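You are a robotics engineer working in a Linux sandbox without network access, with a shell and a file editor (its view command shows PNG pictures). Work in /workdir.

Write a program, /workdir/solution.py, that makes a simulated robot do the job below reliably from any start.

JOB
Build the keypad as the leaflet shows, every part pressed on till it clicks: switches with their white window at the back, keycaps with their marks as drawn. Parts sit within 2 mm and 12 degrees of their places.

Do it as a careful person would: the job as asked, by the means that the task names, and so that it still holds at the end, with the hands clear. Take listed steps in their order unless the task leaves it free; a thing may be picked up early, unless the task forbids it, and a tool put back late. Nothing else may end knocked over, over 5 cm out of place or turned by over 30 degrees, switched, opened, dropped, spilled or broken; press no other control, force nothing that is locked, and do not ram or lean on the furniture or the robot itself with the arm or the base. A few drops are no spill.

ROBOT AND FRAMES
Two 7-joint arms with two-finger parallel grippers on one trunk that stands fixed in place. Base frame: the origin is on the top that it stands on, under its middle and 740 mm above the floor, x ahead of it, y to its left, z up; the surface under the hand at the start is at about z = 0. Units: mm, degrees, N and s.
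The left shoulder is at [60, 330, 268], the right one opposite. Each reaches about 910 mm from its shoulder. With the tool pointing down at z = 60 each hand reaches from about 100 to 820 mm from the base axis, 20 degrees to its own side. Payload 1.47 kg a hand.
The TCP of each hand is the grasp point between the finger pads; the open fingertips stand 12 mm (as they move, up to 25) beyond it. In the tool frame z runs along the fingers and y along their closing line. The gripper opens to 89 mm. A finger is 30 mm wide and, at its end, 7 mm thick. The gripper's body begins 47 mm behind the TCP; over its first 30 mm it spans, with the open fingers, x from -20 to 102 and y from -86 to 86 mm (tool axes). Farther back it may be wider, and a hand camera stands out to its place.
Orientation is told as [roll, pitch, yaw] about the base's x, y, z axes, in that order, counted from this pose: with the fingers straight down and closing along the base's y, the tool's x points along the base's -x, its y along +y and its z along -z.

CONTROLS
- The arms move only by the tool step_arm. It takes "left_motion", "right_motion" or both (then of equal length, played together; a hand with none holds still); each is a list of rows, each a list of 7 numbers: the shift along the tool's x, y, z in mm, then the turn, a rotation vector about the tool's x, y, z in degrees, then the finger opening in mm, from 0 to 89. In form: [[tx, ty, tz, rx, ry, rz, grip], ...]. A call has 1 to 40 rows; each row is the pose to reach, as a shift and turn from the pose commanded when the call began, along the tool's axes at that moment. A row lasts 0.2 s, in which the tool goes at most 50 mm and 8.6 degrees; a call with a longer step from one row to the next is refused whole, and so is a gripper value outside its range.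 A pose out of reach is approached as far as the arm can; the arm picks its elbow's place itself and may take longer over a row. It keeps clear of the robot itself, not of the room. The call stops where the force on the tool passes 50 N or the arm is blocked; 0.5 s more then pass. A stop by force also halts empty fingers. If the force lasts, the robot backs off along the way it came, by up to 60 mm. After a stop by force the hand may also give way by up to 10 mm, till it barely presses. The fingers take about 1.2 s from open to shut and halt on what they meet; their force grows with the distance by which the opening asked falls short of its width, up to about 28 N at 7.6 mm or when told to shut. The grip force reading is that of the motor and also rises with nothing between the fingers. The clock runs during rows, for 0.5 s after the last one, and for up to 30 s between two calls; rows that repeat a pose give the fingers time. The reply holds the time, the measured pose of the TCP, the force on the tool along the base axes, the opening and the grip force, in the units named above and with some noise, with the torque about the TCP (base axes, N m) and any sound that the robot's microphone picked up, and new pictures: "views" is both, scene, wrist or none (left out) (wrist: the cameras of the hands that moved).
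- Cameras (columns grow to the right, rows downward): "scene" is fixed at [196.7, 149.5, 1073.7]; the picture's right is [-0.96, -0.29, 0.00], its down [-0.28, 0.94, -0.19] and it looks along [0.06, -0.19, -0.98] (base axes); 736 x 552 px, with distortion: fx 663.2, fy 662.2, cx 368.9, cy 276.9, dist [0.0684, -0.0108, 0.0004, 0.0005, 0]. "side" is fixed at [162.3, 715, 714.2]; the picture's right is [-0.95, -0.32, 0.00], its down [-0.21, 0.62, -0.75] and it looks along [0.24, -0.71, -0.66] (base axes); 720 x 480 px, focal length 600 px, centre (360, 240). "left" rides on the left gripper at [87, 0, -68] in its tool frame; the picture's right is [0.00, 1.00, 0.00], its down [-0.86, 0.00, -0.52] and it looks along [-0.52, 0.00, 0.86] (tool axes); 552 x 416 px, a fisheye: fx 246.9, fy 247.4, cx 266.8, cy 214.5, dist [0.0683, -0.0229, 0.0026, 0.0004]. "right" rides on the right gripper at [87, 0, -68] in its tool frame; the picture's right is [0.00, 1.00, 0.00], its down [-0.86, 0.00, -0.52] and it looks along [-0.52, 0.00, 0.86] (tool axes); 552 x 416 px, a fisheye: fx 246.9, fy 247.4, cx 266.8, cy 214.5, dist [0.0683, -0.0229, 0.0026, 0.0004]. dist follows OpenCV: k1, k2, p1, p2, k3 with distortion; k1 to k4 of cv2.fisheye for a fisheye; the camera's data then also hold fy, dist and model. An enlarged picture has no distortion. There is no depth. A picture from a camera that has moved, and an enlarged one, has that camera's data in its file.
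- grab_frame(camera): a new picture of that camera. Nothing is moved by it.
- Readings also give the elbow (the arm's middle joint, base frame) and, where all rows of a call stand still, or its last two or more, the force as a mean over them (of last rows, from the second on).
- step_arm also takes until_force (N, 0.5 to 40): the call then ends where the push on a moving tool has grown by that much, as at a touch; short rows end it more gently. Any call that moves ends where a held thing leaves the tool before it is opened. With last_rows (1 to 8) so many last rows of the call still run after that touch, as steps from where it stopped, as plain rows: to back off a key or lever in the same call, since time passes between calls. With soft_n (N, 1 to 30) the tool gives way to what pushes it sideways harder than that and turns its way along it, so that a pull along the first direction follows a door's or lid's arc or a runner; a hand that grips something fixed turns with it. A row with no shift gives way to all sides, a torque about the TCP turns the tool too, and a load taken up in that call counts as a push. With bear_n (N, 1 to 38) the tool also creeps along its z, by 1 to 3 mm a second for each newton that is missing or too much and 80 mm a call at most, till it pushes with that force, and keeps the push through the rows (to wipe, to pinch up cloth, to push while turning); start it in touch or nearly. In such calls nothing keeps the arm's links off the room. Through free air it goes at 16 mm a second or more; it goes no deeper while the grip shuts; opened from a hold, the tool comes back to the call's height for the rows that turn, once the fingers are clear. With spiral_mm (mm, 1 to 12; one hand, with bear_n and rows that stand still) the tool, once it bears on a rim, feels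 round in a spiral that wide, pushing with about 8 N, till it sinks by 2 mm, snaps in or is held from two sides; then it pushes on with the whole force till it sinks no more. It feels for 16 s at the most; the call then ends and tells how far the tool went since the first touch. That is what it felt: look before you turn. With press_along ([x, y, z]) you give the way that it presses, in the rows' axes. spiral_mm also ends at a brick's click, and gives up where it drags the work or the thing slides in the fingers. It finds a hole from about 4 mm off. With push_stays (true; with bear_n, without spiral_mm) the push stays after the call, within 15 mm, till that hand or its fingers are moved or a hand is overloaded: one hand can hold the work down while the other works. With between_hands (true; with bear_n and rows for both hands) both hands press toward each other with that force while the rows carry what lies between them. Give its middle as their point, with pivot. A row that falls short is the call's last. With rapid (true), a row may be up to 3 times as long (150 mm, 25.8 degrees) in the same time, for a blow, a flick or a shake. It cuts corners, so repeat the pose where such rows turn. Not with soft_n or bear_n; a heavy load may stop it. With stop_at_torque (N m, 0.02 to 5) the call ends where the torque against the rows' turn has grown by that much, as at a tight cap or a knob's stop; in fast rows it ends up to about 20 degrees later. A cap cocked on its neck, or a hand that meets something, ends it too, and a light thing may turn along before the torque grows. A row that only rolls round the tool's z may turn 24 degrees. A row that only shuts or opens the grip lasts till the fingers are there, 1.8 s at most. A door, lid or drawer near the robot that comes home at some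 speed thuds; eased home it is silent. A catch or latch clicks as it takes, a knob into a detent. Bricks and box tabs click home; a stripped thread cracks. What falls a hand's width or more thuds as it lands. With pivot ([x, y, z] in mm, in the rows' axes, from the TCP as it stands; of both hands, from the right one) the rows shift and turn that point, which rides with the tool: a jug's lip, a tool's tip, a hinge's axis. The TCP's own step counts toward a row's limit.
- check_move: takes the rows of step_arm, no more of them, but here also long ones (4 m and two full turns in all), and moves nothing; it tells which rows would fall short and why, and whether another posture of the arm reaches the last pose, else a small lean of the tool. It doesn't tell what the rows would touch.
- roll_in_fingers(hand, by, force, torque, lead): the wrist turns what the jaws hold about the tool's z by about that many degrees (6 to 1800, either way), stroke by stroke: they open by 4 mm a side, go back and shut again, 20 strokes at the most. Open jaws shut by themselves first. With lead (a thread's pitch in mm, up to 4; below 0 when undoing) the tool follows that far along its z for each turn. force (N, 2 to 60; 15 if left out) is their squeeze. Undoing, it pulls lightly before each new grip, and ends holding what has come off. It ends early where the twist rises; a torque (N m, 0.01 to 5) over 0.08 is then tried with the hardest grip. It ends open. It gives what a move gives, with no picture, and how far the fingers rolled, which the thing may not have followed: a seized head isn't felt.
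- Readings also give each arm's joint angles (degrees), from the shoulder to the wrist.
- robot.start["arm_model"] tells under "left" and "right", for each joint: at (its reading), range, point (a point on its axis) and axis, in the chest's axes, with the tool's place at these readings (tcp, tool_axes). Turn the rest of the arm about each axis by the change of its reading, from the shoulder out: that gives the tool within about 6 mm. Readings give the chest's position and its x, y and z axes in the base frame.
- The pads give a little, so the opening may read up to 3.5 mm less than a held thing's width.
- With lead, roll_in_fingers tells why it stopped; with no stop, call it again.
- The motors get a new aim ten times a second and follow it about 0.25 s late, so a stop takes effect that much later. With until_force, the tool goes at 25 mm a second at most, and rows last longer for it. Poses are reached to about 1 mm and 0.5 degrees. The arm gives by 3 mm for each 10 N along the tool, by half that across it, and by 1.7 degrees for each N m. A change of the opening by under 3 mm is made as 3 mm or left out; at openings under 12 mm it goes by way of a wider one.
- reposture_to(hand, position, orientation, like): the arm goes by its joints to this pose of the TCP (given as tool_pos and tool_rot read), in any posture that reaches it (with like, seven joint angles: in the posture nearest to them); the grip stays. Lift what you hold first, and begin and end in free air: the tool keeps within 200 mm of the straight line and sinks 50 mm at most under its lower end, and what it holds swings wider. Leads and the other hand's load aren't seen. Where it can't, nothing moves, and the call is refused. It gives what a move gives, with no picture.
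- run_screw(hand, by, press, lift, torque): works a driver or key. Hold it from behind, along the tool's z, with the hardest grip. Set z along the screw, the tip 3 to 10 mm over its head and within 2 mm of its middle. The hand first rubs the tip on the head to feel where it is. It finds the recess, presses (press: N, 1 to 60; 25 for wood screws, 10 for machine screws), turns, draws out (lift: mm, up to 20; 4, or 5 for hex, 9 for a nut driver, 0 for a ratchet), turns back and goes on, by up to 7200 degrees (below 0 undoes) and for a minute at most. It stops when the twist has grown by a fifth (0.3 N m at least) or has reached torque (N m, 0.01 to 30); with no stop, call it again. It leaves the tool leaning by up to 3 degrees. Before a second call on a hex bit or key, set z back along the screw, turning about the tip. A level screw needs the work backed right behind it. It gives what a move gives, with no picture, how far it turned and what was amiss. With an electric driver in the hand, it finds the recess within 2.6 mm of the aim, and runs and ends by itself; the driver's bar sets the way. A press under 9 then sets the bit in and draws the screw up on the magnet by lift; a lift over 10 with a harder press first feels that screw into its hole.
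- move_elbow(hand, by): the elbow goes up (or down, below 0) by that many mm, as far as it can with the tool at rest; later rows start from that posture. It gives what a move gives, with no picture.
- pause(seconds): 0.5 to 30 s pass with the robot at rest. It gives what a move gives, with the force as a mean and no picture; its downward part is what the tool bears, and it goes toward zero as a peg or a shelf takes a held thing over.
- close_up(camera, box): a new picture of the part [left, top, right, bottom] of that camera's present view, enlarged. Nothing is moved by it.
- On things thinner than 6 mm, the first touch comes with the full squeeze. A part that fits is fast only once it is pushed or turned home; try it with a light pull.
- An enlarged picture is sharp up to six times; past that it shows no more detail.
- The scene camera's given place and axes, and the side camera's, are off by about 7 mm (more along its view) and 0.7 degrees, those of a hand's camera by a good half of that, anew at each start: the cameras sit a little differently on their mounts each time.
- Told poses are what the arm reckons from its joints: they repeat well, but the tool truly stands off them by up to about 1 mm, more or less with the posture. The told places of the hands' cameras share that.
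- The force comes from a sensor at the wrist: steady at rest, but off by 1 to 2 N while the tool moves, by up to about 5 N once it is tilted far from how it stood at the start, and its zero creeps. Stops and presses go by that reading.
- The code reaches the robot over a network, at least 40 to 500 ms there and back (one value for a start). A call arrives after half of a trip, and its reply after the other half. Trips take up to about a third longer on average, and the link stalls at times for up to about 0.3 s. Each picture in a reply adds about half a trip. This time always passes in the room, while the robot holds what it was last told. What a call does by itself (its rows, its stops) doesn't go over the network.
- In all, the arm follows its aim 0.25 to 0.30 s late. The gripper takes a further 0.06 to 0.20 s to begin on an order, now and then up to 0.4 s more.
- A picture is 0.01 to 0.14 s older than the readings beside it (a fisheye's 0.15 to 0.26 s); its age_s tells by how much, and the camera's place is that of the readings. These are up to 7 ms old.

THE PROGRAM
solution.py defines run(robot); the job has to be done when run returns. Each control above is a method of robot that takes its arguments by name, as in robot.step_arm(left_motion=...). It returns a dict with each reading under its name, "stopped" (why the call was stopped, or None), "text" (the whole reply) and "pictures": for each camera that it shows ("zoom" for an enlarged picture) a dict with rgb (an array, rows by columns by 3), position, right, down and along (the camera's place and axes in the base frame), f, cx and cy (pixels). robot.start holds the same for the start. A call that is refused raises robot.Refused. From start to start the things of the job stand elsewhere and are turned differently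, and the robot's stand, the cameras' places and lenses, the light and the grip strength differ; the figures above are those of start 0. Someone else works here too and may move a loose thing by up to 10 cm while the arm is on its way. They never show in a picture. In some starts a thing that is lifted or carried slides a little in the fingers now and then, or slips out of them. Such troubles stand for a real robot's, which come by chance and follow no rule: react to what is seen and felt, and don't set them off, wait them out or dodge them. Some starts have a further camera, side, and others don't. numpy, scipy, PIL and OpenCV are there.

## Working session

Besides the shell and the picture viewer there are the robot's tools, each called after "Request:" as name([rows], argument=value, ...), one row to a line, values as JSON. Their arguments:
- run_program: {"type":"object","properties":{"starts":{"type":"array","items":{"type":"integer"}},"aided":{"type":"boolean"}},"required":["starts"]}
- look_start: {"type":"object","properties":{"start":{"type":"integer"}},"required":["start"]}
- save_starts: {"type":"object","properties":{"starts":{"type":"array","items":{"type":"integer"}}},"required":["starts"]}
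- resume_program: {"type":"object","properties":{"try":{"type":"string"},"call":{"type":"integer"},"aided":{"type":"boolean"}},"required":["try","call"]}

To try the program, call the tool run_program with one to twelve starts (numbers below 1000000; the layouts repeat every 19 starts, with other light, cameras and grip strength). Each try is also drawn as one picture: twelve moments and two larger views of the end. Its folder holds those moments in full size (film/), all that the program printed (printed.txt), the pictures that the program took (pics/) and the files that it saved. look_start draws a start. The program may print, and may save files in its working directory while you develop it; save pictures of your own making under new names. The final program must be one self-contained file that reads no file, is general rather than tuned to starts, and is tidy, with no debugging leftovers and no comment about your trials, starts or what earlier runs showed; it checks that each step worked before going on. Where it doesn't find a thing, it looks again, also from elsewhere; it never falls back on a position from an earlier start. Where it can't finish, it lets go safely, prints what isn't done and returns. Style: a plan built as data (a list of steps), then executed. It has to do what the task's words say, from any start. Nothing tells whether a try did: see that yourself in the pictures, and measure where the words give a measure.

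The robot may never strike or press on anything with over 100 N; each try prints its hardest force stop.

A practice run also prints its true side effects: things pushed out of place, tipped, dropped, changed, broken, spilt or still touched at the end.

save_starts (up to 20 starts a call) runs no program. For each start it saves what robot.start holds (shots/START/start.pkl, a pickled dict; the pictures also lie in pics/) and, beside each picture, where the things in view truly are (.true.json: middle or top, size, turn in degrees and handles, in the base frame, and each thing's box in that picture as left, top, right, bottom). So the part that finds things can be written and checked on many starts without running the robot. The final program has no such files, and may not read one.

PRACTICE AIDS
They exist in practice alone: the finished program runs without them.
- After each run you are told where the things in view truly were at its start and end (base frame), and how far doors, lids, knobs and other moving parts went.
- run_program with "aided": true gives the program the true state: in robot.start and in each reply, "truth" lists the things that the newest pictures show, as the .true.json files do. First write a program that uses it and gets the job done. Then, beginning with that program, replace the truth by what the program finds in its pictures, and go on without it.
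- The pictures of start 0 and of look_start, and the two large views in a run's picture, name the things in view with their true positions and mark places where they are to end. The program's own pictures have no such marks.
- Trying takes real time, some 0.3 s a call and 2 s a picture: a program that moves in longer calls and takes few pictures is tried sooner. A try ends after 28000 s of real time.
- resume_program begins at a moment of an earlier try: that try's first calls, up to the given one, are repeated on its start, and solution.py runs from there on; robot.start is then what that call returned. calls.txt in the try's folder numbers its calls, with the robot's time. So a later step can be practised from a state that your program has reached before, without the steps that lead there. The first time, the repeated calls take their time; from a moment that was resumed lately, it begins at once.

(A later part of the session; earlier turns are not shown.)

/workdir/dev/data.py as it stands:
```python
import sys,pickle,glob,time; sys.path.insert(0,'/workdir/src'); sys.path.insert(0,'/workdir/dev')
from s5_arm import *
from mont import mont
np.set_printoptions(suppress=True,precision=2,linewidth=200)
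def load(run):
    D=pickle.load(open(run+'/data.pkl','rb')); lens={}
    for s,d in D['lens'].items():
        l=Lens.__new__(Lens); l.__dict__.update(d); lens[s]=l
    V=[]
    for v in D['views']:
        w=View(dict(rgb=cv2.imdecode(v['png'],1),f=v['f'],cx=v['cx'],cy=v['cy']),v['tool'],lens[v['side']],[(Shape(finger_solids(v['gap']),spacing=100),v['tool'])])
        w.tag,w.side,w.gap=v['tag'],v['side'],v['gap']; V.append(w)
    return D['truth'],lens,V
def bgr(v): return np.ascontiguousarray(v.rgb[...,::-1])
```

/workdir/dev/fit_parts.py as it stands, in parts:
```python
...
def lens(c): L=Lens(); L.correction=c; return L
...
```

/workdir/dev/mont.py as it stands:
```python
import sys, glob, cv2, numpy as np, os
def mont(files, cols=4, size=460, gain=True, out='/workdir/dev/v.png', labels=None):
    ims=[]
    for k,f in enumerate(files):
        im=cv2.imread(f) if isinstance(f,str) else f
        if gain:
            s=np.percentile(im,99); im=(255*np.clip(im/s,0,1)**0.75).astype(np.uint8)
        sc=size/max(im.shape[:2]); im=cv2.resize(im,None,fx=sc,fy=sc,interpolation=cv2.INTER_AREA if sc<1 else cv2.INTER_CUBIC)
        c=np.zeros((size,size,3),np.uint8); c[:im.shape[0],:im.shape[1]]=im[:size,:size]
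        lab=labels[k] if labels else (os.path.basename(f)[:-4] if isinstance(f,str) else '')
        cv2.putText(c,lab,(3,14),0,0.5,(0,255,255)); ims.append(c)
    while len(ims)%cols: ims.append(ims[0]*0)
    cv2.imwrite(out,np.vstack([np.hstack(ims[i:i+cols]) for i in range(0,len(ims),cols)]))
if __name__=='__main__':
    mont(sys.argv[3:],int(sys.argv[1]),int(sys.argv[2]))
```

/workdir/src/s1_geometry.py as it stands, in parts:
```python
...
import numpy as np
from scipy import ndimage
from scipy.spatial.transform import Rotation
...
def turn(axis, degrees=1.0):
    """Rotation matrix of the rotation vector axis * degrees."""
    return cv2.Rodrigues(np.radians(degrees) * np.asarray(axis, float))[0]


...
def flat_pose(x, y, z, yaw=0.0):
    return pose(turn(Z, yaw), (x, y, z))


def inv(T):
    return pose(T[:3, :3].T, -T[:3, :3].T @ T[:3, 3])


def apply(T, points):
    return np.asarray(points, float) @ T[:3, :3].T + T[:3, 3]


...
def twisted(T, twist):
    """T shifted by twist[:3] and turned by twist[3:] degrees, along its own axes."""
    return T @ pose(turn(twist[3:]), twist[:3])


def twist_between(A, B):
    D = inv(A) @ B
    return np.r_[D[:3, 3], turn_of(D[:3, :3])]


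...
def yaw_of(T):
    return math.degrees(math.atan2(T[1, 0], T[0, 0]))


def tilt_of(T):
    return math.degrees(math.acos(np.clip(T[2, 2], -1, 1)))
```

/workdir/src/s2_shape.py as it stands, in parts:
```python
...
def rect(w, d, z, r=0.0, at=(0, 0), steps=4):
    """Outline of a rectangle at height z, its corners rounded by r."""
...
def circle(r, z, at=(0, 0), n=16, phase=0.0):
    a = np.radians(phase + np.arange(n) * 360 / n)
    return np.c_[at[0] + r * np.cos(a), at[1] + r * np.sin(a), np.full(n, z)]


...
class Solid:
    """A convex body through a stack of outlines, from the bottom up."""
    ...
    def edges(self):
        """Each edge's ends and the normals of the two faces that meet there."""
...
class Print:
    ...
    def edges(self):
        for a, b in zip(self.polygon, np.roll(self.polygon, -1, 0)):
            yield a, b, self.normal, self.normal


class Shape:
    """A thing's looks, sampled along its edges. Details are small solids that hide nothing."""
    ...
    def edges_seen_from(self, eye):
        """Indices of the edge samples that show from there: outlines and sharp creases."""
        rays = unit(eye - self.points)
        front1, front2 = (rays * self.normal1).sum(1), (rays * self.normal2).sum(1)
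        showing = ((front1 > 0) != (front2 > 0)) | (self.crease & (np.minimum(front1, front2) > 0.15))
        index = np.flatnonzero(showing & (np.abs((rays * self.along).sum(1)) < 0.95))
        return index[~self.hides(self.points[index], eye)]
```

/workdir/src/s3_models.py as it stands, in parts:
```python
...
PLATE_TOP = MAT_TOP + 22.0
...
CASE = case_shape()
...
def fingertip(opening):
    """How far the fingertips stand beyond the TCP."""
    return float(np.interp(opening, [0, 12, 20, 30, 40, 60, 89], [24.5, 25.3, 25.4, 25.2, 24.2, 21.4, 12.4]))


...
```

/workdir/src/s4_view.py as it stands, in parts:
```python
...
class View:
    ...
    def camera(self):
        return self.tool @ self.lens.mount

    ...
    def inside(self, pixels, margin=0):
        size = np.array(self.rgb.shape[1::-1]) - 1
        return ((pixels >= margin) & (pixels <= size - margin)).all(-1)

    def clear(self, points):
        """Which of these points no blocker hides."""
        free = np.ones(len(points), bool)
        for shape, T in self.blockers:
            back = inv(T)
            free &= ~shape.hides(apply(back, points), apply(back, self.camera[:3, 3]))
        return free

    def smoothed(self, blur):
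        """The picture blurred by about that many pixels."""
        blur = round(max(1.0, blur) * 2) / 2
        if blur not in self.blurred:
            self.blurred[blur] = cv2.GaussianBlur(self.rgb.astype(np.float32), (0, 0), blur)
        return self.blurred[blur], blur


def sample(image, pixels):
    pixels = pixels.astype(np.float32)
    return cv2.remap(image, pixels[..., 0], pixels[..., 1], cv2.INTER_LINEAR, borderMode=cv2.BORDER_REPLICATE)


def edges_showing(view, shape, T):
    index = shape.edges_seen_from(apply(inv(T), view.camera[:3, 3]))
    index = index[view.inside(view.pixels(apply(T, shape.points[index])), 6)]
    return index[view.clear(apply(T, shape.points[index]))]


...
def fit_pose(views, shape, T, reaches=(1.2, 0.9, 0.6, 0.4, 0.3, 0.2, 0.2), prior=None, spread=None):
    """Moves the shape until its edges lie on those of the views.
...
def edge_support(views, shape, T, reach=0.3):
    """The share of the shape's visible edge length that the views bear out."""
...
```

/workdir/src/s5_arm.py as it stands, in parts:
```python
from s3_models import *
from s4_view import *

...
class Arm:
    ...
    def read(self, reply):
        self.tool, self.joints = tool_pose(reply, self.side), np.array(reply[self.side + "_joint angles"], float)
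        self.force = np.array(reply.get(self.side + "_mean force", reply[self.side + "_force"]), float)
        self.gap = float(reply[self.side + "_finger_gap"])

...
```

View /workdir/dev/v.png

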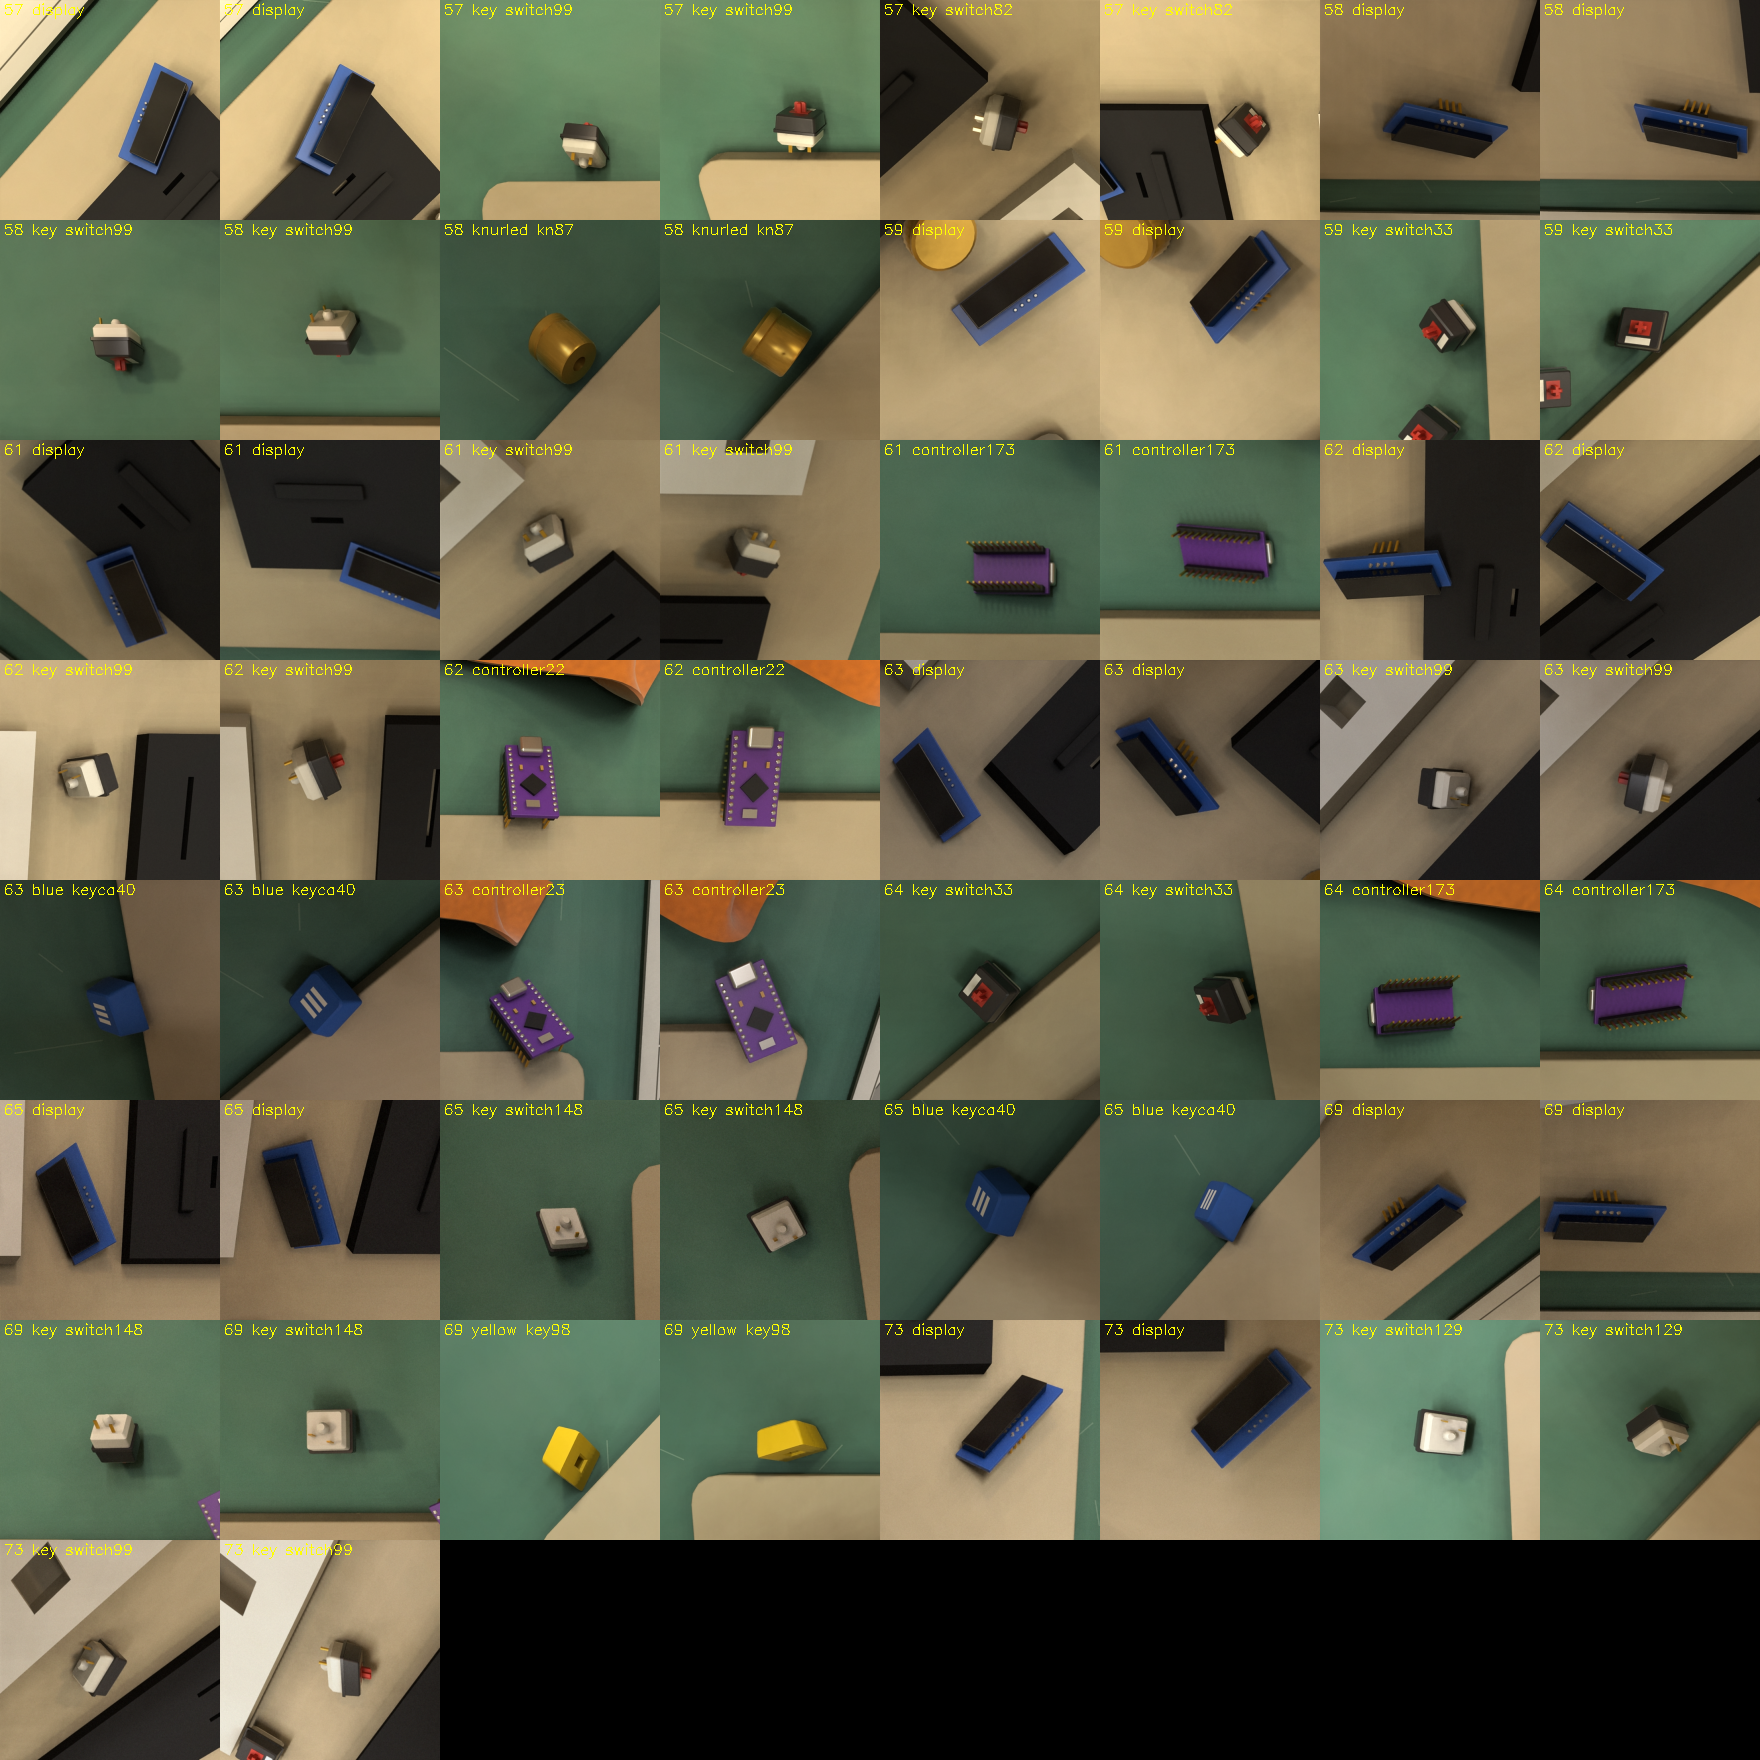

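```bash
cd /workdir && python - <<'EOF'
import sys; sys.path.insert(0,'/workdir/dev')
from data import *
ims=[];lab=[]
for r in sorted(glob.glob('/workdir/runs/015_*'))[:2]:
    t,l,V=load(r)
    for v in V:
        if v.side=='left' and v.tag[0] in('fingers','case') and (r[-1]=='7' or v.tag[0]=='fingers'): ims.append(bgr(v)); lab.append(str(v.tag))
mont(ims[:12],4,420,True,labels=lab)
EOF
```

```text
(no output)
```

View /workdir/dev/v.png

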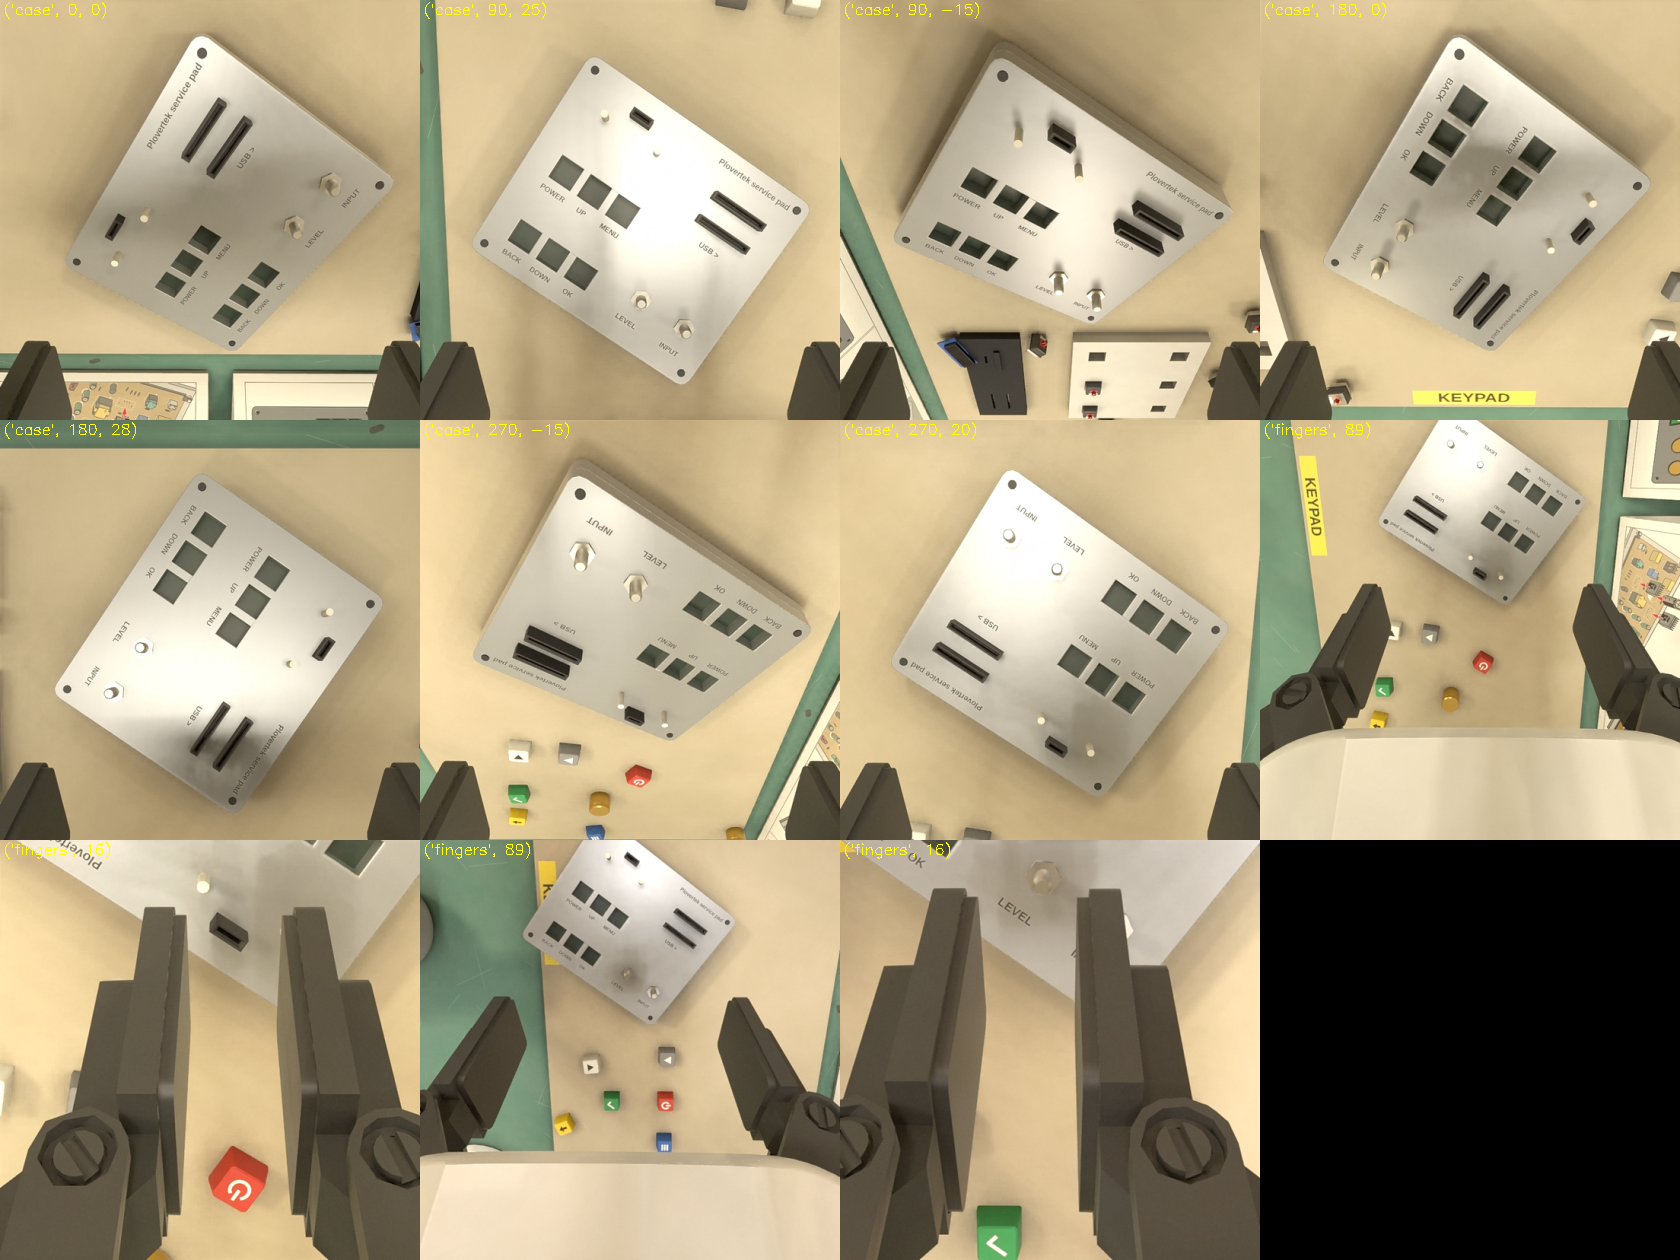

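```bash
cd /workdir && git init -q 2>/dev/null; mv src/s5_arm.py src/s6_arm.py && sed -i 's/^from s4_view import \*/from s5_find import */; /^from s3_models import/d' src/s6_arm.py && sed -i 's/s5_arm/s6_arm/' dev/*.py && cat > src/s5_find.py <<'EOF'
from s3_models import *
from s4_view import *

# ----------------------------------------------------------------------------------------------
# Finding large flat things
# ----------------------------------------------------------------------------------------------


class Chart:
    """A grid over the bench; its rows run along x and its columns along y."""

    def __init__(self, x, y, cell):
        self.corner, self.cell = np.array([x[0], y[0]], float), cell
        self.xy = np.stack(np.meshgrid(np.arange(*x, cell), np.arange(*y, cell), indexing="ij"), -1)

    def picture(self, view, z):
        """The view laid flat on the level z, and where it shows that level."""
        points = np.dstack([self.xy, np.full(self.xy.shape[:2], z)])
        pixels = view.pixels(points)
        showing = view.inside(pixels, 2)
        few = points[::4, ::4]
        hidden = ~view.clear(few.reshape(-1, 3)).reshape(few.shape[:2])
        hidden = ndimage.binary_dilation(hidden, np.ones((3, 3)), 2).repeat(4, 0).repeat(4, 1)
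        scale = view.f / abs(view.camera[2, 3] - z)
        image = sample(view.smoothed(0.4 * self.cell * scale)[0], pixels)
        return image, showing & ~hidden[:showing.shape[0], :showing.shape[1]]


def edge_field(image, floor, keen=0.06):
    """Each pixel's edge strength from 0 to 1, times the cosine and sine of twice its gradient's direction."""
    across, down = cv2.Sobel(image, cv2.CV_32F, 1, 0) / 8, cv2.Sobel(image, cv2.CV_32F, 0, 1) / 8
    power = (across ** 2 + down ** 2).mean(2)
    field = np.dstack([(across ** 2 - down ** 2).mean(2), 2 * (across * down).mean(2)])
    return field / (power + (keen * (image.mean(2) + floor)) ** 2)[..., None]


def search_level(views, shape, z, chart, yaws=range(0, 360, 4)):
    """The level pose at height z in which the shape's top outlines best lie on the views' edges."""
    total, count = 0.0, 0.3
    for view in views:
        image, showing = chart.picture(view, z)
        showing = ndimage.binary_erosion(showing, iterations=2)[..., None]
        total, count = total + edge_field(image, view.floor) * showing, count + showing
    field = cv2.GaussianBlur(np.float32(total / count), (0, 0), 0.8)
    index = shape.edges_seen_from(Z * 1e4)
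    index = index[np.abs(shape.points[index, 2]) < 10]
    half = math.ceil(np.linalg.norm(shape.points[index, :2], axis=1).max() / chart.cell) + 1
    field, best = np.pad(field, ((half, half), (half, half), (0, 0))), (-np.inf, None)
    for yaw in yaws:
        points, along = shape.points[index] @ turn(Z, yaw).T, shape.along[index] @ turn(Z, yaw).T
        twice = 2 * np.arctan2(along[:, 1], -along[:, 0])
        stencil = np.zeros((2 * half + 1, 2 * half + 1, 2), np.float32)
        np.add.at(stencil, tuple(np.rint(points[:, :2] / chart.cell + half).astype(int).T),
                  np.c_[np.cos(twice), np.sin(twice)] * shape.length[index, None])
        scores = cv2.matchTemplate(field, stencil, cv2.TM_CCORR)
        if scores.max() > best[0]:
            best = scores.max(), flat_pose(*chart.xy.reshape(-1, 2)[scores.argmax()], z, yaw)
    return best[1]


WIDE = (4.0, 3.0, 2.5, 2.0, 1.5, 1.0, 0.8, 0.6, 0.5, 0.4, 0.3)  # reaches for fitting from a rough pose


def calibrate(lens, views, case):
    """Puts the lens where all these views of the case agree. Gives the case's pose and the misfit left."""
    chart, seen, tools = Chart(case[0, 3] + (-130, 130), case[1, 3] + (-130, 130), 1.5) if 0 else None, [], []
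    return None
EOF
python - <<'EOF'
s=open('/workdir/src/s5_find.py').read()
a=s.index('def calibrate')
s=s[:a]+'''def chart_round(T, half, cell):
    return Chart(*[(v - half, v + half) for v in T[:2, 3]], cell)


def calibrate(lens, views, case):
    """Puts the lens where all these views of the case agree. Gives the case's pose and the misfit left."""
    marks, seen = np.vstack([rect(140, 120, 0), rect(40, 40, 60)]), []
    for view in views:
        T = search_level([view], CASE, PLATE_TOP, chart_round(case, 125, 1.5), yaw_of(case) + np.arange(-6, 7, 2))
        T = fit_pose([view], CASE, T, WIDE)
        if edge_support([view], CASE, T, 0.5) > 0.45:
            seen.append((view.tool, apply(inv(view.camera) @ T, marks)))
    if len(seen) < 4:
        return case, math.inf

    def misfits(twists):
        mount, wanted = twisted(lens.mount, twists[:6]), apply(twisted(case, twists[6:]), marks)
        return np.r_[np.ravel([apply(tool @ mount, points) - wanted for tool, points in seen]),
                     twists[:3] / 8, twists[3:6]]

    result = optimize.least_squares(misfits, np.zeros(12), loss="soft_l1", f_scale=0.4)
    lens.mount = twisted(lens.mount, result.x[:6])
    return twisted(case, result.x[6:]), float(np.sqrt(np.mean(result.fun[:-6] ** 2)))
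'''
open('/workdir/src/s5_find.py','w').write(s)
s=open('/workdir/src/s1_geometry.py').read().replace('from scipy import ndimage','from scipy import ndimage, optimize')
open('/workdir/src/s1_geometry.py','w').write(s)
EOF
cat > dev/t_cal.py <<'EOF'
from data import *
out={}
for r in sorted(glob.glob('/workdir/runs/01[56]_*')):
    t,l,V=load(r); c=[x for x in t if 'case' in x['name']][0]
    t0=time.time(); S=[v for v in V if v.tag[0]=='survey' and v.tag[2]==10]
    T=search_level(S,CASE,PLATE_TOP,Chart((100,560),(-300,300),2.0)); t1=time.time()
    print(r[-2:],c['centre'],c['turn'] if 'turn' in c else c, T[:3,3],round(yaw_of(T)),round(t1-t0,2))
    for s in l:
        m0=l[s].mount.copy(); t0=time.time(); C,e=calibrate(l[s],[v for v in V if v.tag[0]=='case' and v.side==s],T)
        print('   ',s,C[:3,3],round(yaw_of(C),2),round(tilt_of(C),2),round(e,2),twist_between(m0,l[s].mount),round(time.time()-t0,1)); out[r,s]=(l[s].mount,C)
pickle.dump(out,open('/workdir/dev/mounts.pkl','wb'))
EOF
cd dev && python t_cal.py 2>&1 | cut -c1-200
```

```text
57 [390.0, -42.0, 26.0] {'name': 'keypad case', 'centre': [390.0, -42.0, 26.0], 'size': [150.0, 128.0, 35.0], 'yaw': 146.0, 'tilt': 0, 'foot_top_z': [8.0, 43.0], 'box': [223, 208, 340, 326]} [392. -34
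    left [389.54 -41.42  29.86] 145.88 0.02 0.22 [-3.35 -1.74 -8.76  0.33 -0.34 -0.  ] 0.7
    right [390.29 -40.65  29.74] 145.95 0.08 0.21 [ 0.93 -1.58  0.41  0.45  0.41  0.11] 0.6
58 [249.0, -1.0, 26.0] {'name': 'keypad case', 'centre': [249.0, -1.0, 26.0], 'size': [150.0, 128.0, 35.0], 'yaw': -36.0, 'tilt': 0, 'foot_top_z': [8.0, 43.0], 'box': [339, 262, 464, 386]} [248.  -2. 
    left [249.12  -0.82  29.67] -36.17 0.13 0.17 [ 5.08  1.1  -1.5  -0.1  -0.53  0.02] 0.6
    right [248.68  -0.85  29.5 ] -36.65 0.04 0.15 [ 1.87 -0.74  2.63  0.41 -0.33  0.15] 0.5
59 [381.0, -35.0, 26.0] {'name': 'keypad case', 'centre': [381.0, -35.0, 26.0], 'size': [150.0, 128.0, 35.0], 'yaw': -96.0, 'tilt': 0, 'foot_top_z': [8.0, 43.0], 'box': [346, 191, 451, 280]} [378. -34
    left [381.23 -35.23  29.88] -95.45 0.18 0.12 [-1.25  2.43  0.22 -0.11  0.1  -0.41] 0.7
    right [381.96 -35.06  33.01] -95.37 0.28 2.0 [-0.75 -5.29  5.85 -0.33  0.32 -0.18] 0.7
61 [377.0, 15.0, 26.0] {'name': 'keypad case', 'centre': [377.0, 15.0, 26.0], 'size': [150.0, 128.0, 35.0], 'yaw': -174.0, 'tilt': 0, 'foot_top_z': [8.0, 43.0], 'box': [249, 157, 366, 281]} [376.  14.
    left [376.7   15.71  29.51] -173.97 0.04 0.24 [-0.57  2.35 -7.2   0.23  0.35 -0.03] 0.7
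    right [377.88  15.19  29.77] -174.04 0.15 0.2 [-2.84 -0.72 -0.86 -0.2  -0.45 -0.4 ] 0.7
62 [363.0, 88.0, 26.0] {'name': 'keypad case', 'centre': [363.0, 88.0, 26.0], 'size': [150.0, 128.0, 35.0], 'yaw': 71.0, 'tilt': 0, 'foot_top_z': [8.0, 43.0], 'box': [310, 292, 432, 359]} [360.  86.  
    left [362.91  88.18  29.67] 71.11 0.08 0.17 [ 3.45  0.45  3.37  0.17  0.17 -0.19] 0.6
    right [362.82  88.29  29.91] 71.34 0.17 1.28 [-2.12  0.19  7.98  0.47  0.35 -0.3 ] 0.7
63 [277.0, -18.0, 26.0] {'name': 'keypad case', 'centre': [277.0, -18.0, 26.0], 'size': [150.0, 128.0, 35.0], 'yaw': 49.0, 'tilt': 0, 'foot_top_z': [8.0, 43.0], 'box': [335, 200, 464, 323]} [280. -24.
    left [276.72 -18.1   29.52] 49.06 0.16 0.21 [ 1.1  -2.46 -1.76  0.64  0.09  0.28] 0.6
    right [277.51 -17.43  28.87] 49.06 0.09 0.17 [ 1.36 -3.82 -0.05  0.16  0.22 -0.07] 0.6
64 [302.0, -26.0, 26.0] {'name': 'keypad case', 'centre': [302.0, -26.0, 26.0], 'size': [150.0, 128.0, 35.0], 'yaw': 17.0, 'tilt': 0, 'foot_top_z': [8.0, 43.0], 'box': [314, 248, 432, 368]} [304. -24.
    left [302.89 -25.6   30.1 ] 17.61 0.08 0.19 [-0.78 -0.41 -1.54 -0.04  0.03 -0.2 ] 0.7
    right [302.64 -25.44  31.  ] 17.6 0.14 0.15 [ 0.83  2.44  0.09  0.16 -0.12 -0.17] 0.6
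65 [345.0, -31.0, 26.0] {'name': 'keypad case', 'centre': [345.0, -31.0, 26.0], 'size': [150.0, 128.0, 35.0], 'yaw': 100.0, 'tilt': 0, 'foot_top_z': [8.0, 43.0], 'box': [341, 248, 402, 298]} [346. -32
    left [344.94 -31.    29.43] 100.33 0.09 0.16 [ 0.63 -4.11 -0.41 -0.31 -0.11  0.02] 0.7
    right [344.99 -30.64  29.64] 100.62 0.08 0.15 [-0.5   4.4   4.43 -0.04  0.19 -0.51] 0.7
69 [380.0, 27.0, 26.0] {'name': 'keypad case', 'centre': [380.0, 27.0, 26.0], 'size': [150.0, 128.0, 35.0], 'yaw': 99.0, 'tilt': 0, 'foot_top_z': [8.0, 43.0], 'box': [270, 260, 361, 335]} [376.  26.  
    left [380.17  27.13  29.67] 98.79 0.04 0.15 [1.71 1.97 0.2  0.1  0.46 0.15] 0.7
    right [380.26  27.02  30.05] 98.81 0.06 0.17 [ 0.09 -1.07 -7.91 -0.08  0.17  0.12] 0.7
73 [374.0, -63.0, 26.0] {'name': 'keypad case', 'centre': [374.0, -63.0, 26.0], 'size': [150.0, 128.0, 35.0], 'yaw': 44.0, 'tilt': 0, 'foot_top_z': [8.0, 43.0], 'box': [399, 222, 493, 325]} [378. -64.
    left [373.82 -62.43  29.09] 44.46 0.16 0.25 [-0.5  -1.66  1.53  0.33 -0.12 -0.09] 0.7
    right [373.24 -63.68  29.53] 44.24 0.21 0.21 [-1.34  2.81  4.85  0.32 -0.06 -0.16] 0.7
```

```bash
cd /workdir && python - <<'EOF'
s=open('/workdir/src/s5_find.py').read()
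a=s.index('def calibrate')
s=s[:a]+'''def calibrate(lens, views, case):
    """Puts the lens where all these views of the case agree. Gives the case's pose and the misfit left."""
    marks, misfit = np.vstack([rect(140, 120, 0), rect(40, 40, 60)]), math.inf

    def misfits(twists):
        mount, wanted = twisted(lens.mount, twists[:6]), apply(twisted(case, twists[6:]), marks)
        return np.r_[np.ravel([apply(tool @ mount, points) - wanted for tool, points in seen]),
                     twists[:3] / 8, twists[3:6]]

    for rough in True, False, False:
        seen = []
        for view in views:
            T = case
            if rough:
                T = search_level([view], CASE, PLATE_TOP, chart_round(case, 125, 1.5), yaw_of(case) + np.arange(-6, 7, 2))
            T = fit_pose([view], CASE, T, WIDE if rough else WIDE[3:])
            if edge_support([view], CASE, T, 0.5) > 0.5:
                seen.append((view.tool, apply(inv(view.camera) @ T, marks)))
        if len(seen) < 4:
            return case, math.inf
        result = optimize.least_squares(misfits, np.zeros(12), loss="soft_l1", f_scale=0.3)
        lens.mount, case = twisted(lens.mount, result.x[:6]), twisted(case, result.x[6:])
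        misfit = float(np.sqrt(np.mean(result.fun[:-6] ** 2)))
    return case, misfit
'''
open('/workdir/src/s5_find.py','w').write(s)
EOF
cat >> dev/data.py <<'EOF'
def loadc(run):
    t,l,V=load(run); M=pickle.load(open('/workdir/dev/mounts.pkl','rb'))
    for s in l: l[s].mount=M[run,s][0]
    return t,l,V,M[run,'left'][1]
RUNS=sorted(glob.glob('/workdir/runs/01[56]_*'))
def overlay(v,items,scale=1,gain=True):
    im=bgr(v)
    if gain: im=(255*np.clip(im/np.percentile(im,99),0,1)**0.7).astype(np.uint8)
    im=cv2.resize(im,None,fx=scale,fy=scale,interpolation=cv2.INTER_CUBIC)
    for sh,T in items:
        i=edges_showing(v,sh,T)
        for p in (v.pixels(apply(T,sh.points[i]))+.5)*scale-.5: cv2.circle(im,tuple(np.int32(p*16)),12,(0,255,0),-1,cv2.LINE_AA,4)
    return im
EOF
cd dev && sed -i "s/,c\['turn'\] if 'turn' in c else c,/,c['yaw'],/" t_cal.py && python t_cal.py 2>&1 | grep -v '^[0-9]' | cut -c1-100
cat > t_fing.py <<'EOF'
from data import *
def finger_shape(g,tip=None,W=32,r=5,th=7,pad=1.3,ins=1.2,W2=25,th2=13.5,back=8):
    tip=fingertip(g) if tip is None else tip; S=[]
    for s in (-1,1):
        def slab(w,r,y0,y1,top,bot):
            rings=[rect(w,top-bot,0,r,(0,(top+bot)/2))[:,[0,2,1]]+(0,y,0) for y in sorted((s*(g/2+y0),s*(g/2+y1)),reverse=True)]
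            return Solid('black',*rings)
        S+=[slab(W,r,pad,th,tip,tip-42),slab(W-2*ins,r-ins,0,pad,tip-ins,tip-42+ins),slab(W2,0,th,th2,tip-back,tip-42)]
    return Shape(S,spacing=0.7)
if __name__=='__main__':
    ims=[]
    for r in RUNS[:2]:
        t,l,V,C=loadc(r)
        for v in V:
            if v.tag[0]=='fingers' and v.side=='left': v.blockers=[]; im=overlay(v,[(finger_shape(v.gap),v.tool)],2); ims.append(im[:800,150:950] if v.gap<50 else cv2.resize(im[350:750,0:400],(800,800)))
    mont(ims,2,800,False)
EOF
python t_fing.py
```

```text
    left [389.55 -41.42  29.87] 145.89 0.02 0.22 [-3.35 -1.72 -8.76  0.33 -0.34 -0.01] 1.3
    right [390.29 -40.64  29.75] 145.95 0.08 0.21 [ 0.9  -1.54  0.4   0.46  0.42  0.11] 1.1
    left [249.12  -0.82  29.68] -36.23 0.13 0.17 [ 5.23  1.1  -1.5  -0.11 -0.57  0.07] 1.1
    right [248.68  -0.85  29.49] -36.76 0.04 0.15 [ 2.1  -0.73  2.65  0.42 -0.4   0.24] 1.0
    left [381.23 -35.23  29.89] -95.39 0.18 0.12 [-1.34  2.42  0.21 -0.11  0.13 -0.47] 1.2
    right [378. -34.  30.] -96.0 0.0 inf [0. 0. 0. 0. 0. 0.] 0.7
    left [376.69  15.72  29.54] -173.94 0.04 0.24 [-0.64  2.38 -7.22  0.24  0.37 -0.06] 1.1
    right [377.88  15.19  29.75] -174.01 0.15 0.2 [-2.87 -0.74 -0.86 -0.2  -0.44 -0.43] 1.1
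    left [362.91  88.18  29.67] 71.15 0.08 0.17 [ 3.41  0.44  3.37  0.17  0.19 -0.23] 1.1
    right [362.88  88.3   29.88] 71.31 0.13 0.15 [-2.34  0.2   8.14  0.48  0.41 -0.24] 1.1
    left [276.72 -18.1   29.52] 49.02 0.15 0.22 [ 1.14 -2.45 -1.75  0.64  0.08  0.33] 1.0
    right [277.5  -17.43  28.86] 49.09 0.09 0.17 [ 1.31 -3.84 -0.05  0.16  0.24 -0.1 ] 1.0
    left [302.89 -25.6   30.11] 17.67 0.08 0.19 [-0.86 -0.4  -1.55 -0.04  0.05 -0.24] 1.1
    right [302.64 -25.44  31.02] 17.62 0.14 0.15 [ 0.81  2.47  0.08  0.16 -0.12 -0.19] 1.1
    left [344.94 -31.    29.39] 100.31 0.09 0.17 [ 0.67 -4.15 -0.37 -0.32 -0.12  0.04] 1.2
    right [344.98 -30.64  29.63] 100.7 0.09 0.15 [-0.61  4.41  4.44 -0.04  0.23 -0.58] 1.2
    left [380.17  27.13  29.67] 98.79 0.04 0.16 [1.7  1.98 0.2  0.1  0.47 0.15] 1.3
    right [380.27  27.02  30.06] 98.8 0.06 0.17 [ 0.11 -1.08 -7.92 -0.09  0.17  0.14] 1.2
    left [373.82 -62.43  29.08] 44.49 0.16 0.26 [-0.51 -1.65  1.54  0.34 -0.12 -0.11] 1.2
    right [373.24 -63.68  29.52] 44.27 0.22 0.21 [-1.38  2.86  4.86  0.33 -0.05 -0.19] 1.2
```

View /workdir/dev/v.png

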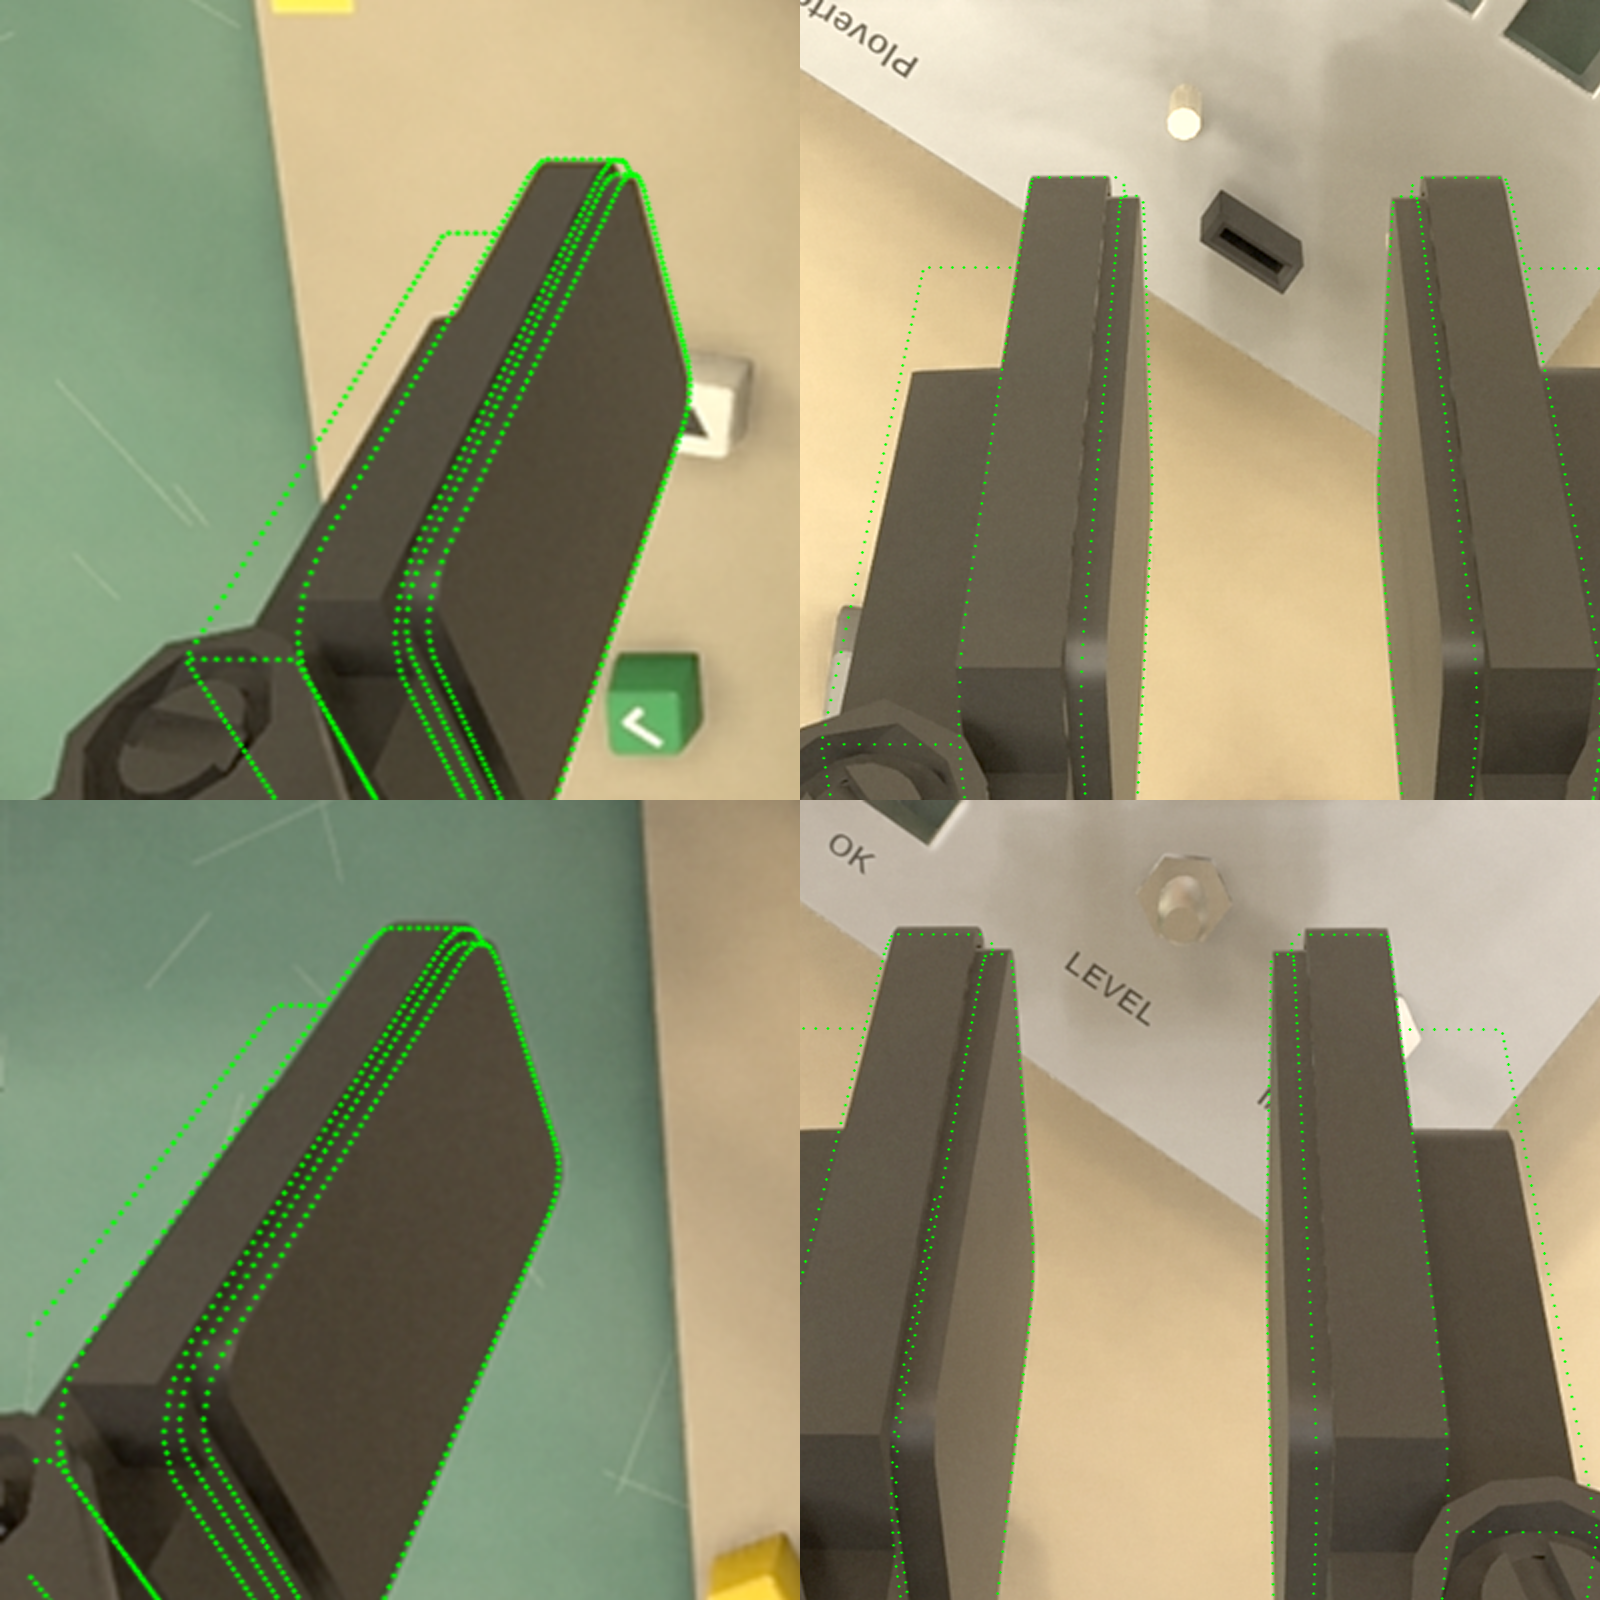

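```bash
cd /workdir/dev && cat > t1.py <<'EOF'
from data import *
t,l,V=load(RUNS[2]); ims=[]; lab=[]
case=flat_pose(378,-34,30,-96)
for v in V:
    if v.tag[0]=='case' and v.side=='right':
        T0=search_level([v], CASE, PLATE_TOP, chart_round(case, 125, 1.5), yaw_of(case) + np.arange(-6, 7, 2)); T=fit_pose([v],CASE,T0,WIDE)
        ims.append(overlay(v,[(CASE,T)])); lab.append(f'{v.tag} {edge_support([v],CASE,T,.5):.2f}'); print(T0[:3,3],T[:3,3])
mont(ims,4,450,False,labels=lab)
EOF
python t1.py
```

```text
[385. -33.  30.] [382.91 -35.2   35.14]
[380.5 -30.   30. ] [382.35 -31.86  39.64]
[380.5 -27.   30. ] [379.96 -25.68  30.74]
[376.  -34.5  30. ] [380.25 -34.16  40.55]
[379. -33.  30.] [377.81 -34.78  39.48]
[379.  -37.5  30. ] [381.17 -33.01  36.9 ]
[380.5 -37.5  30. ] [381.91 -38.22  40.15]
```

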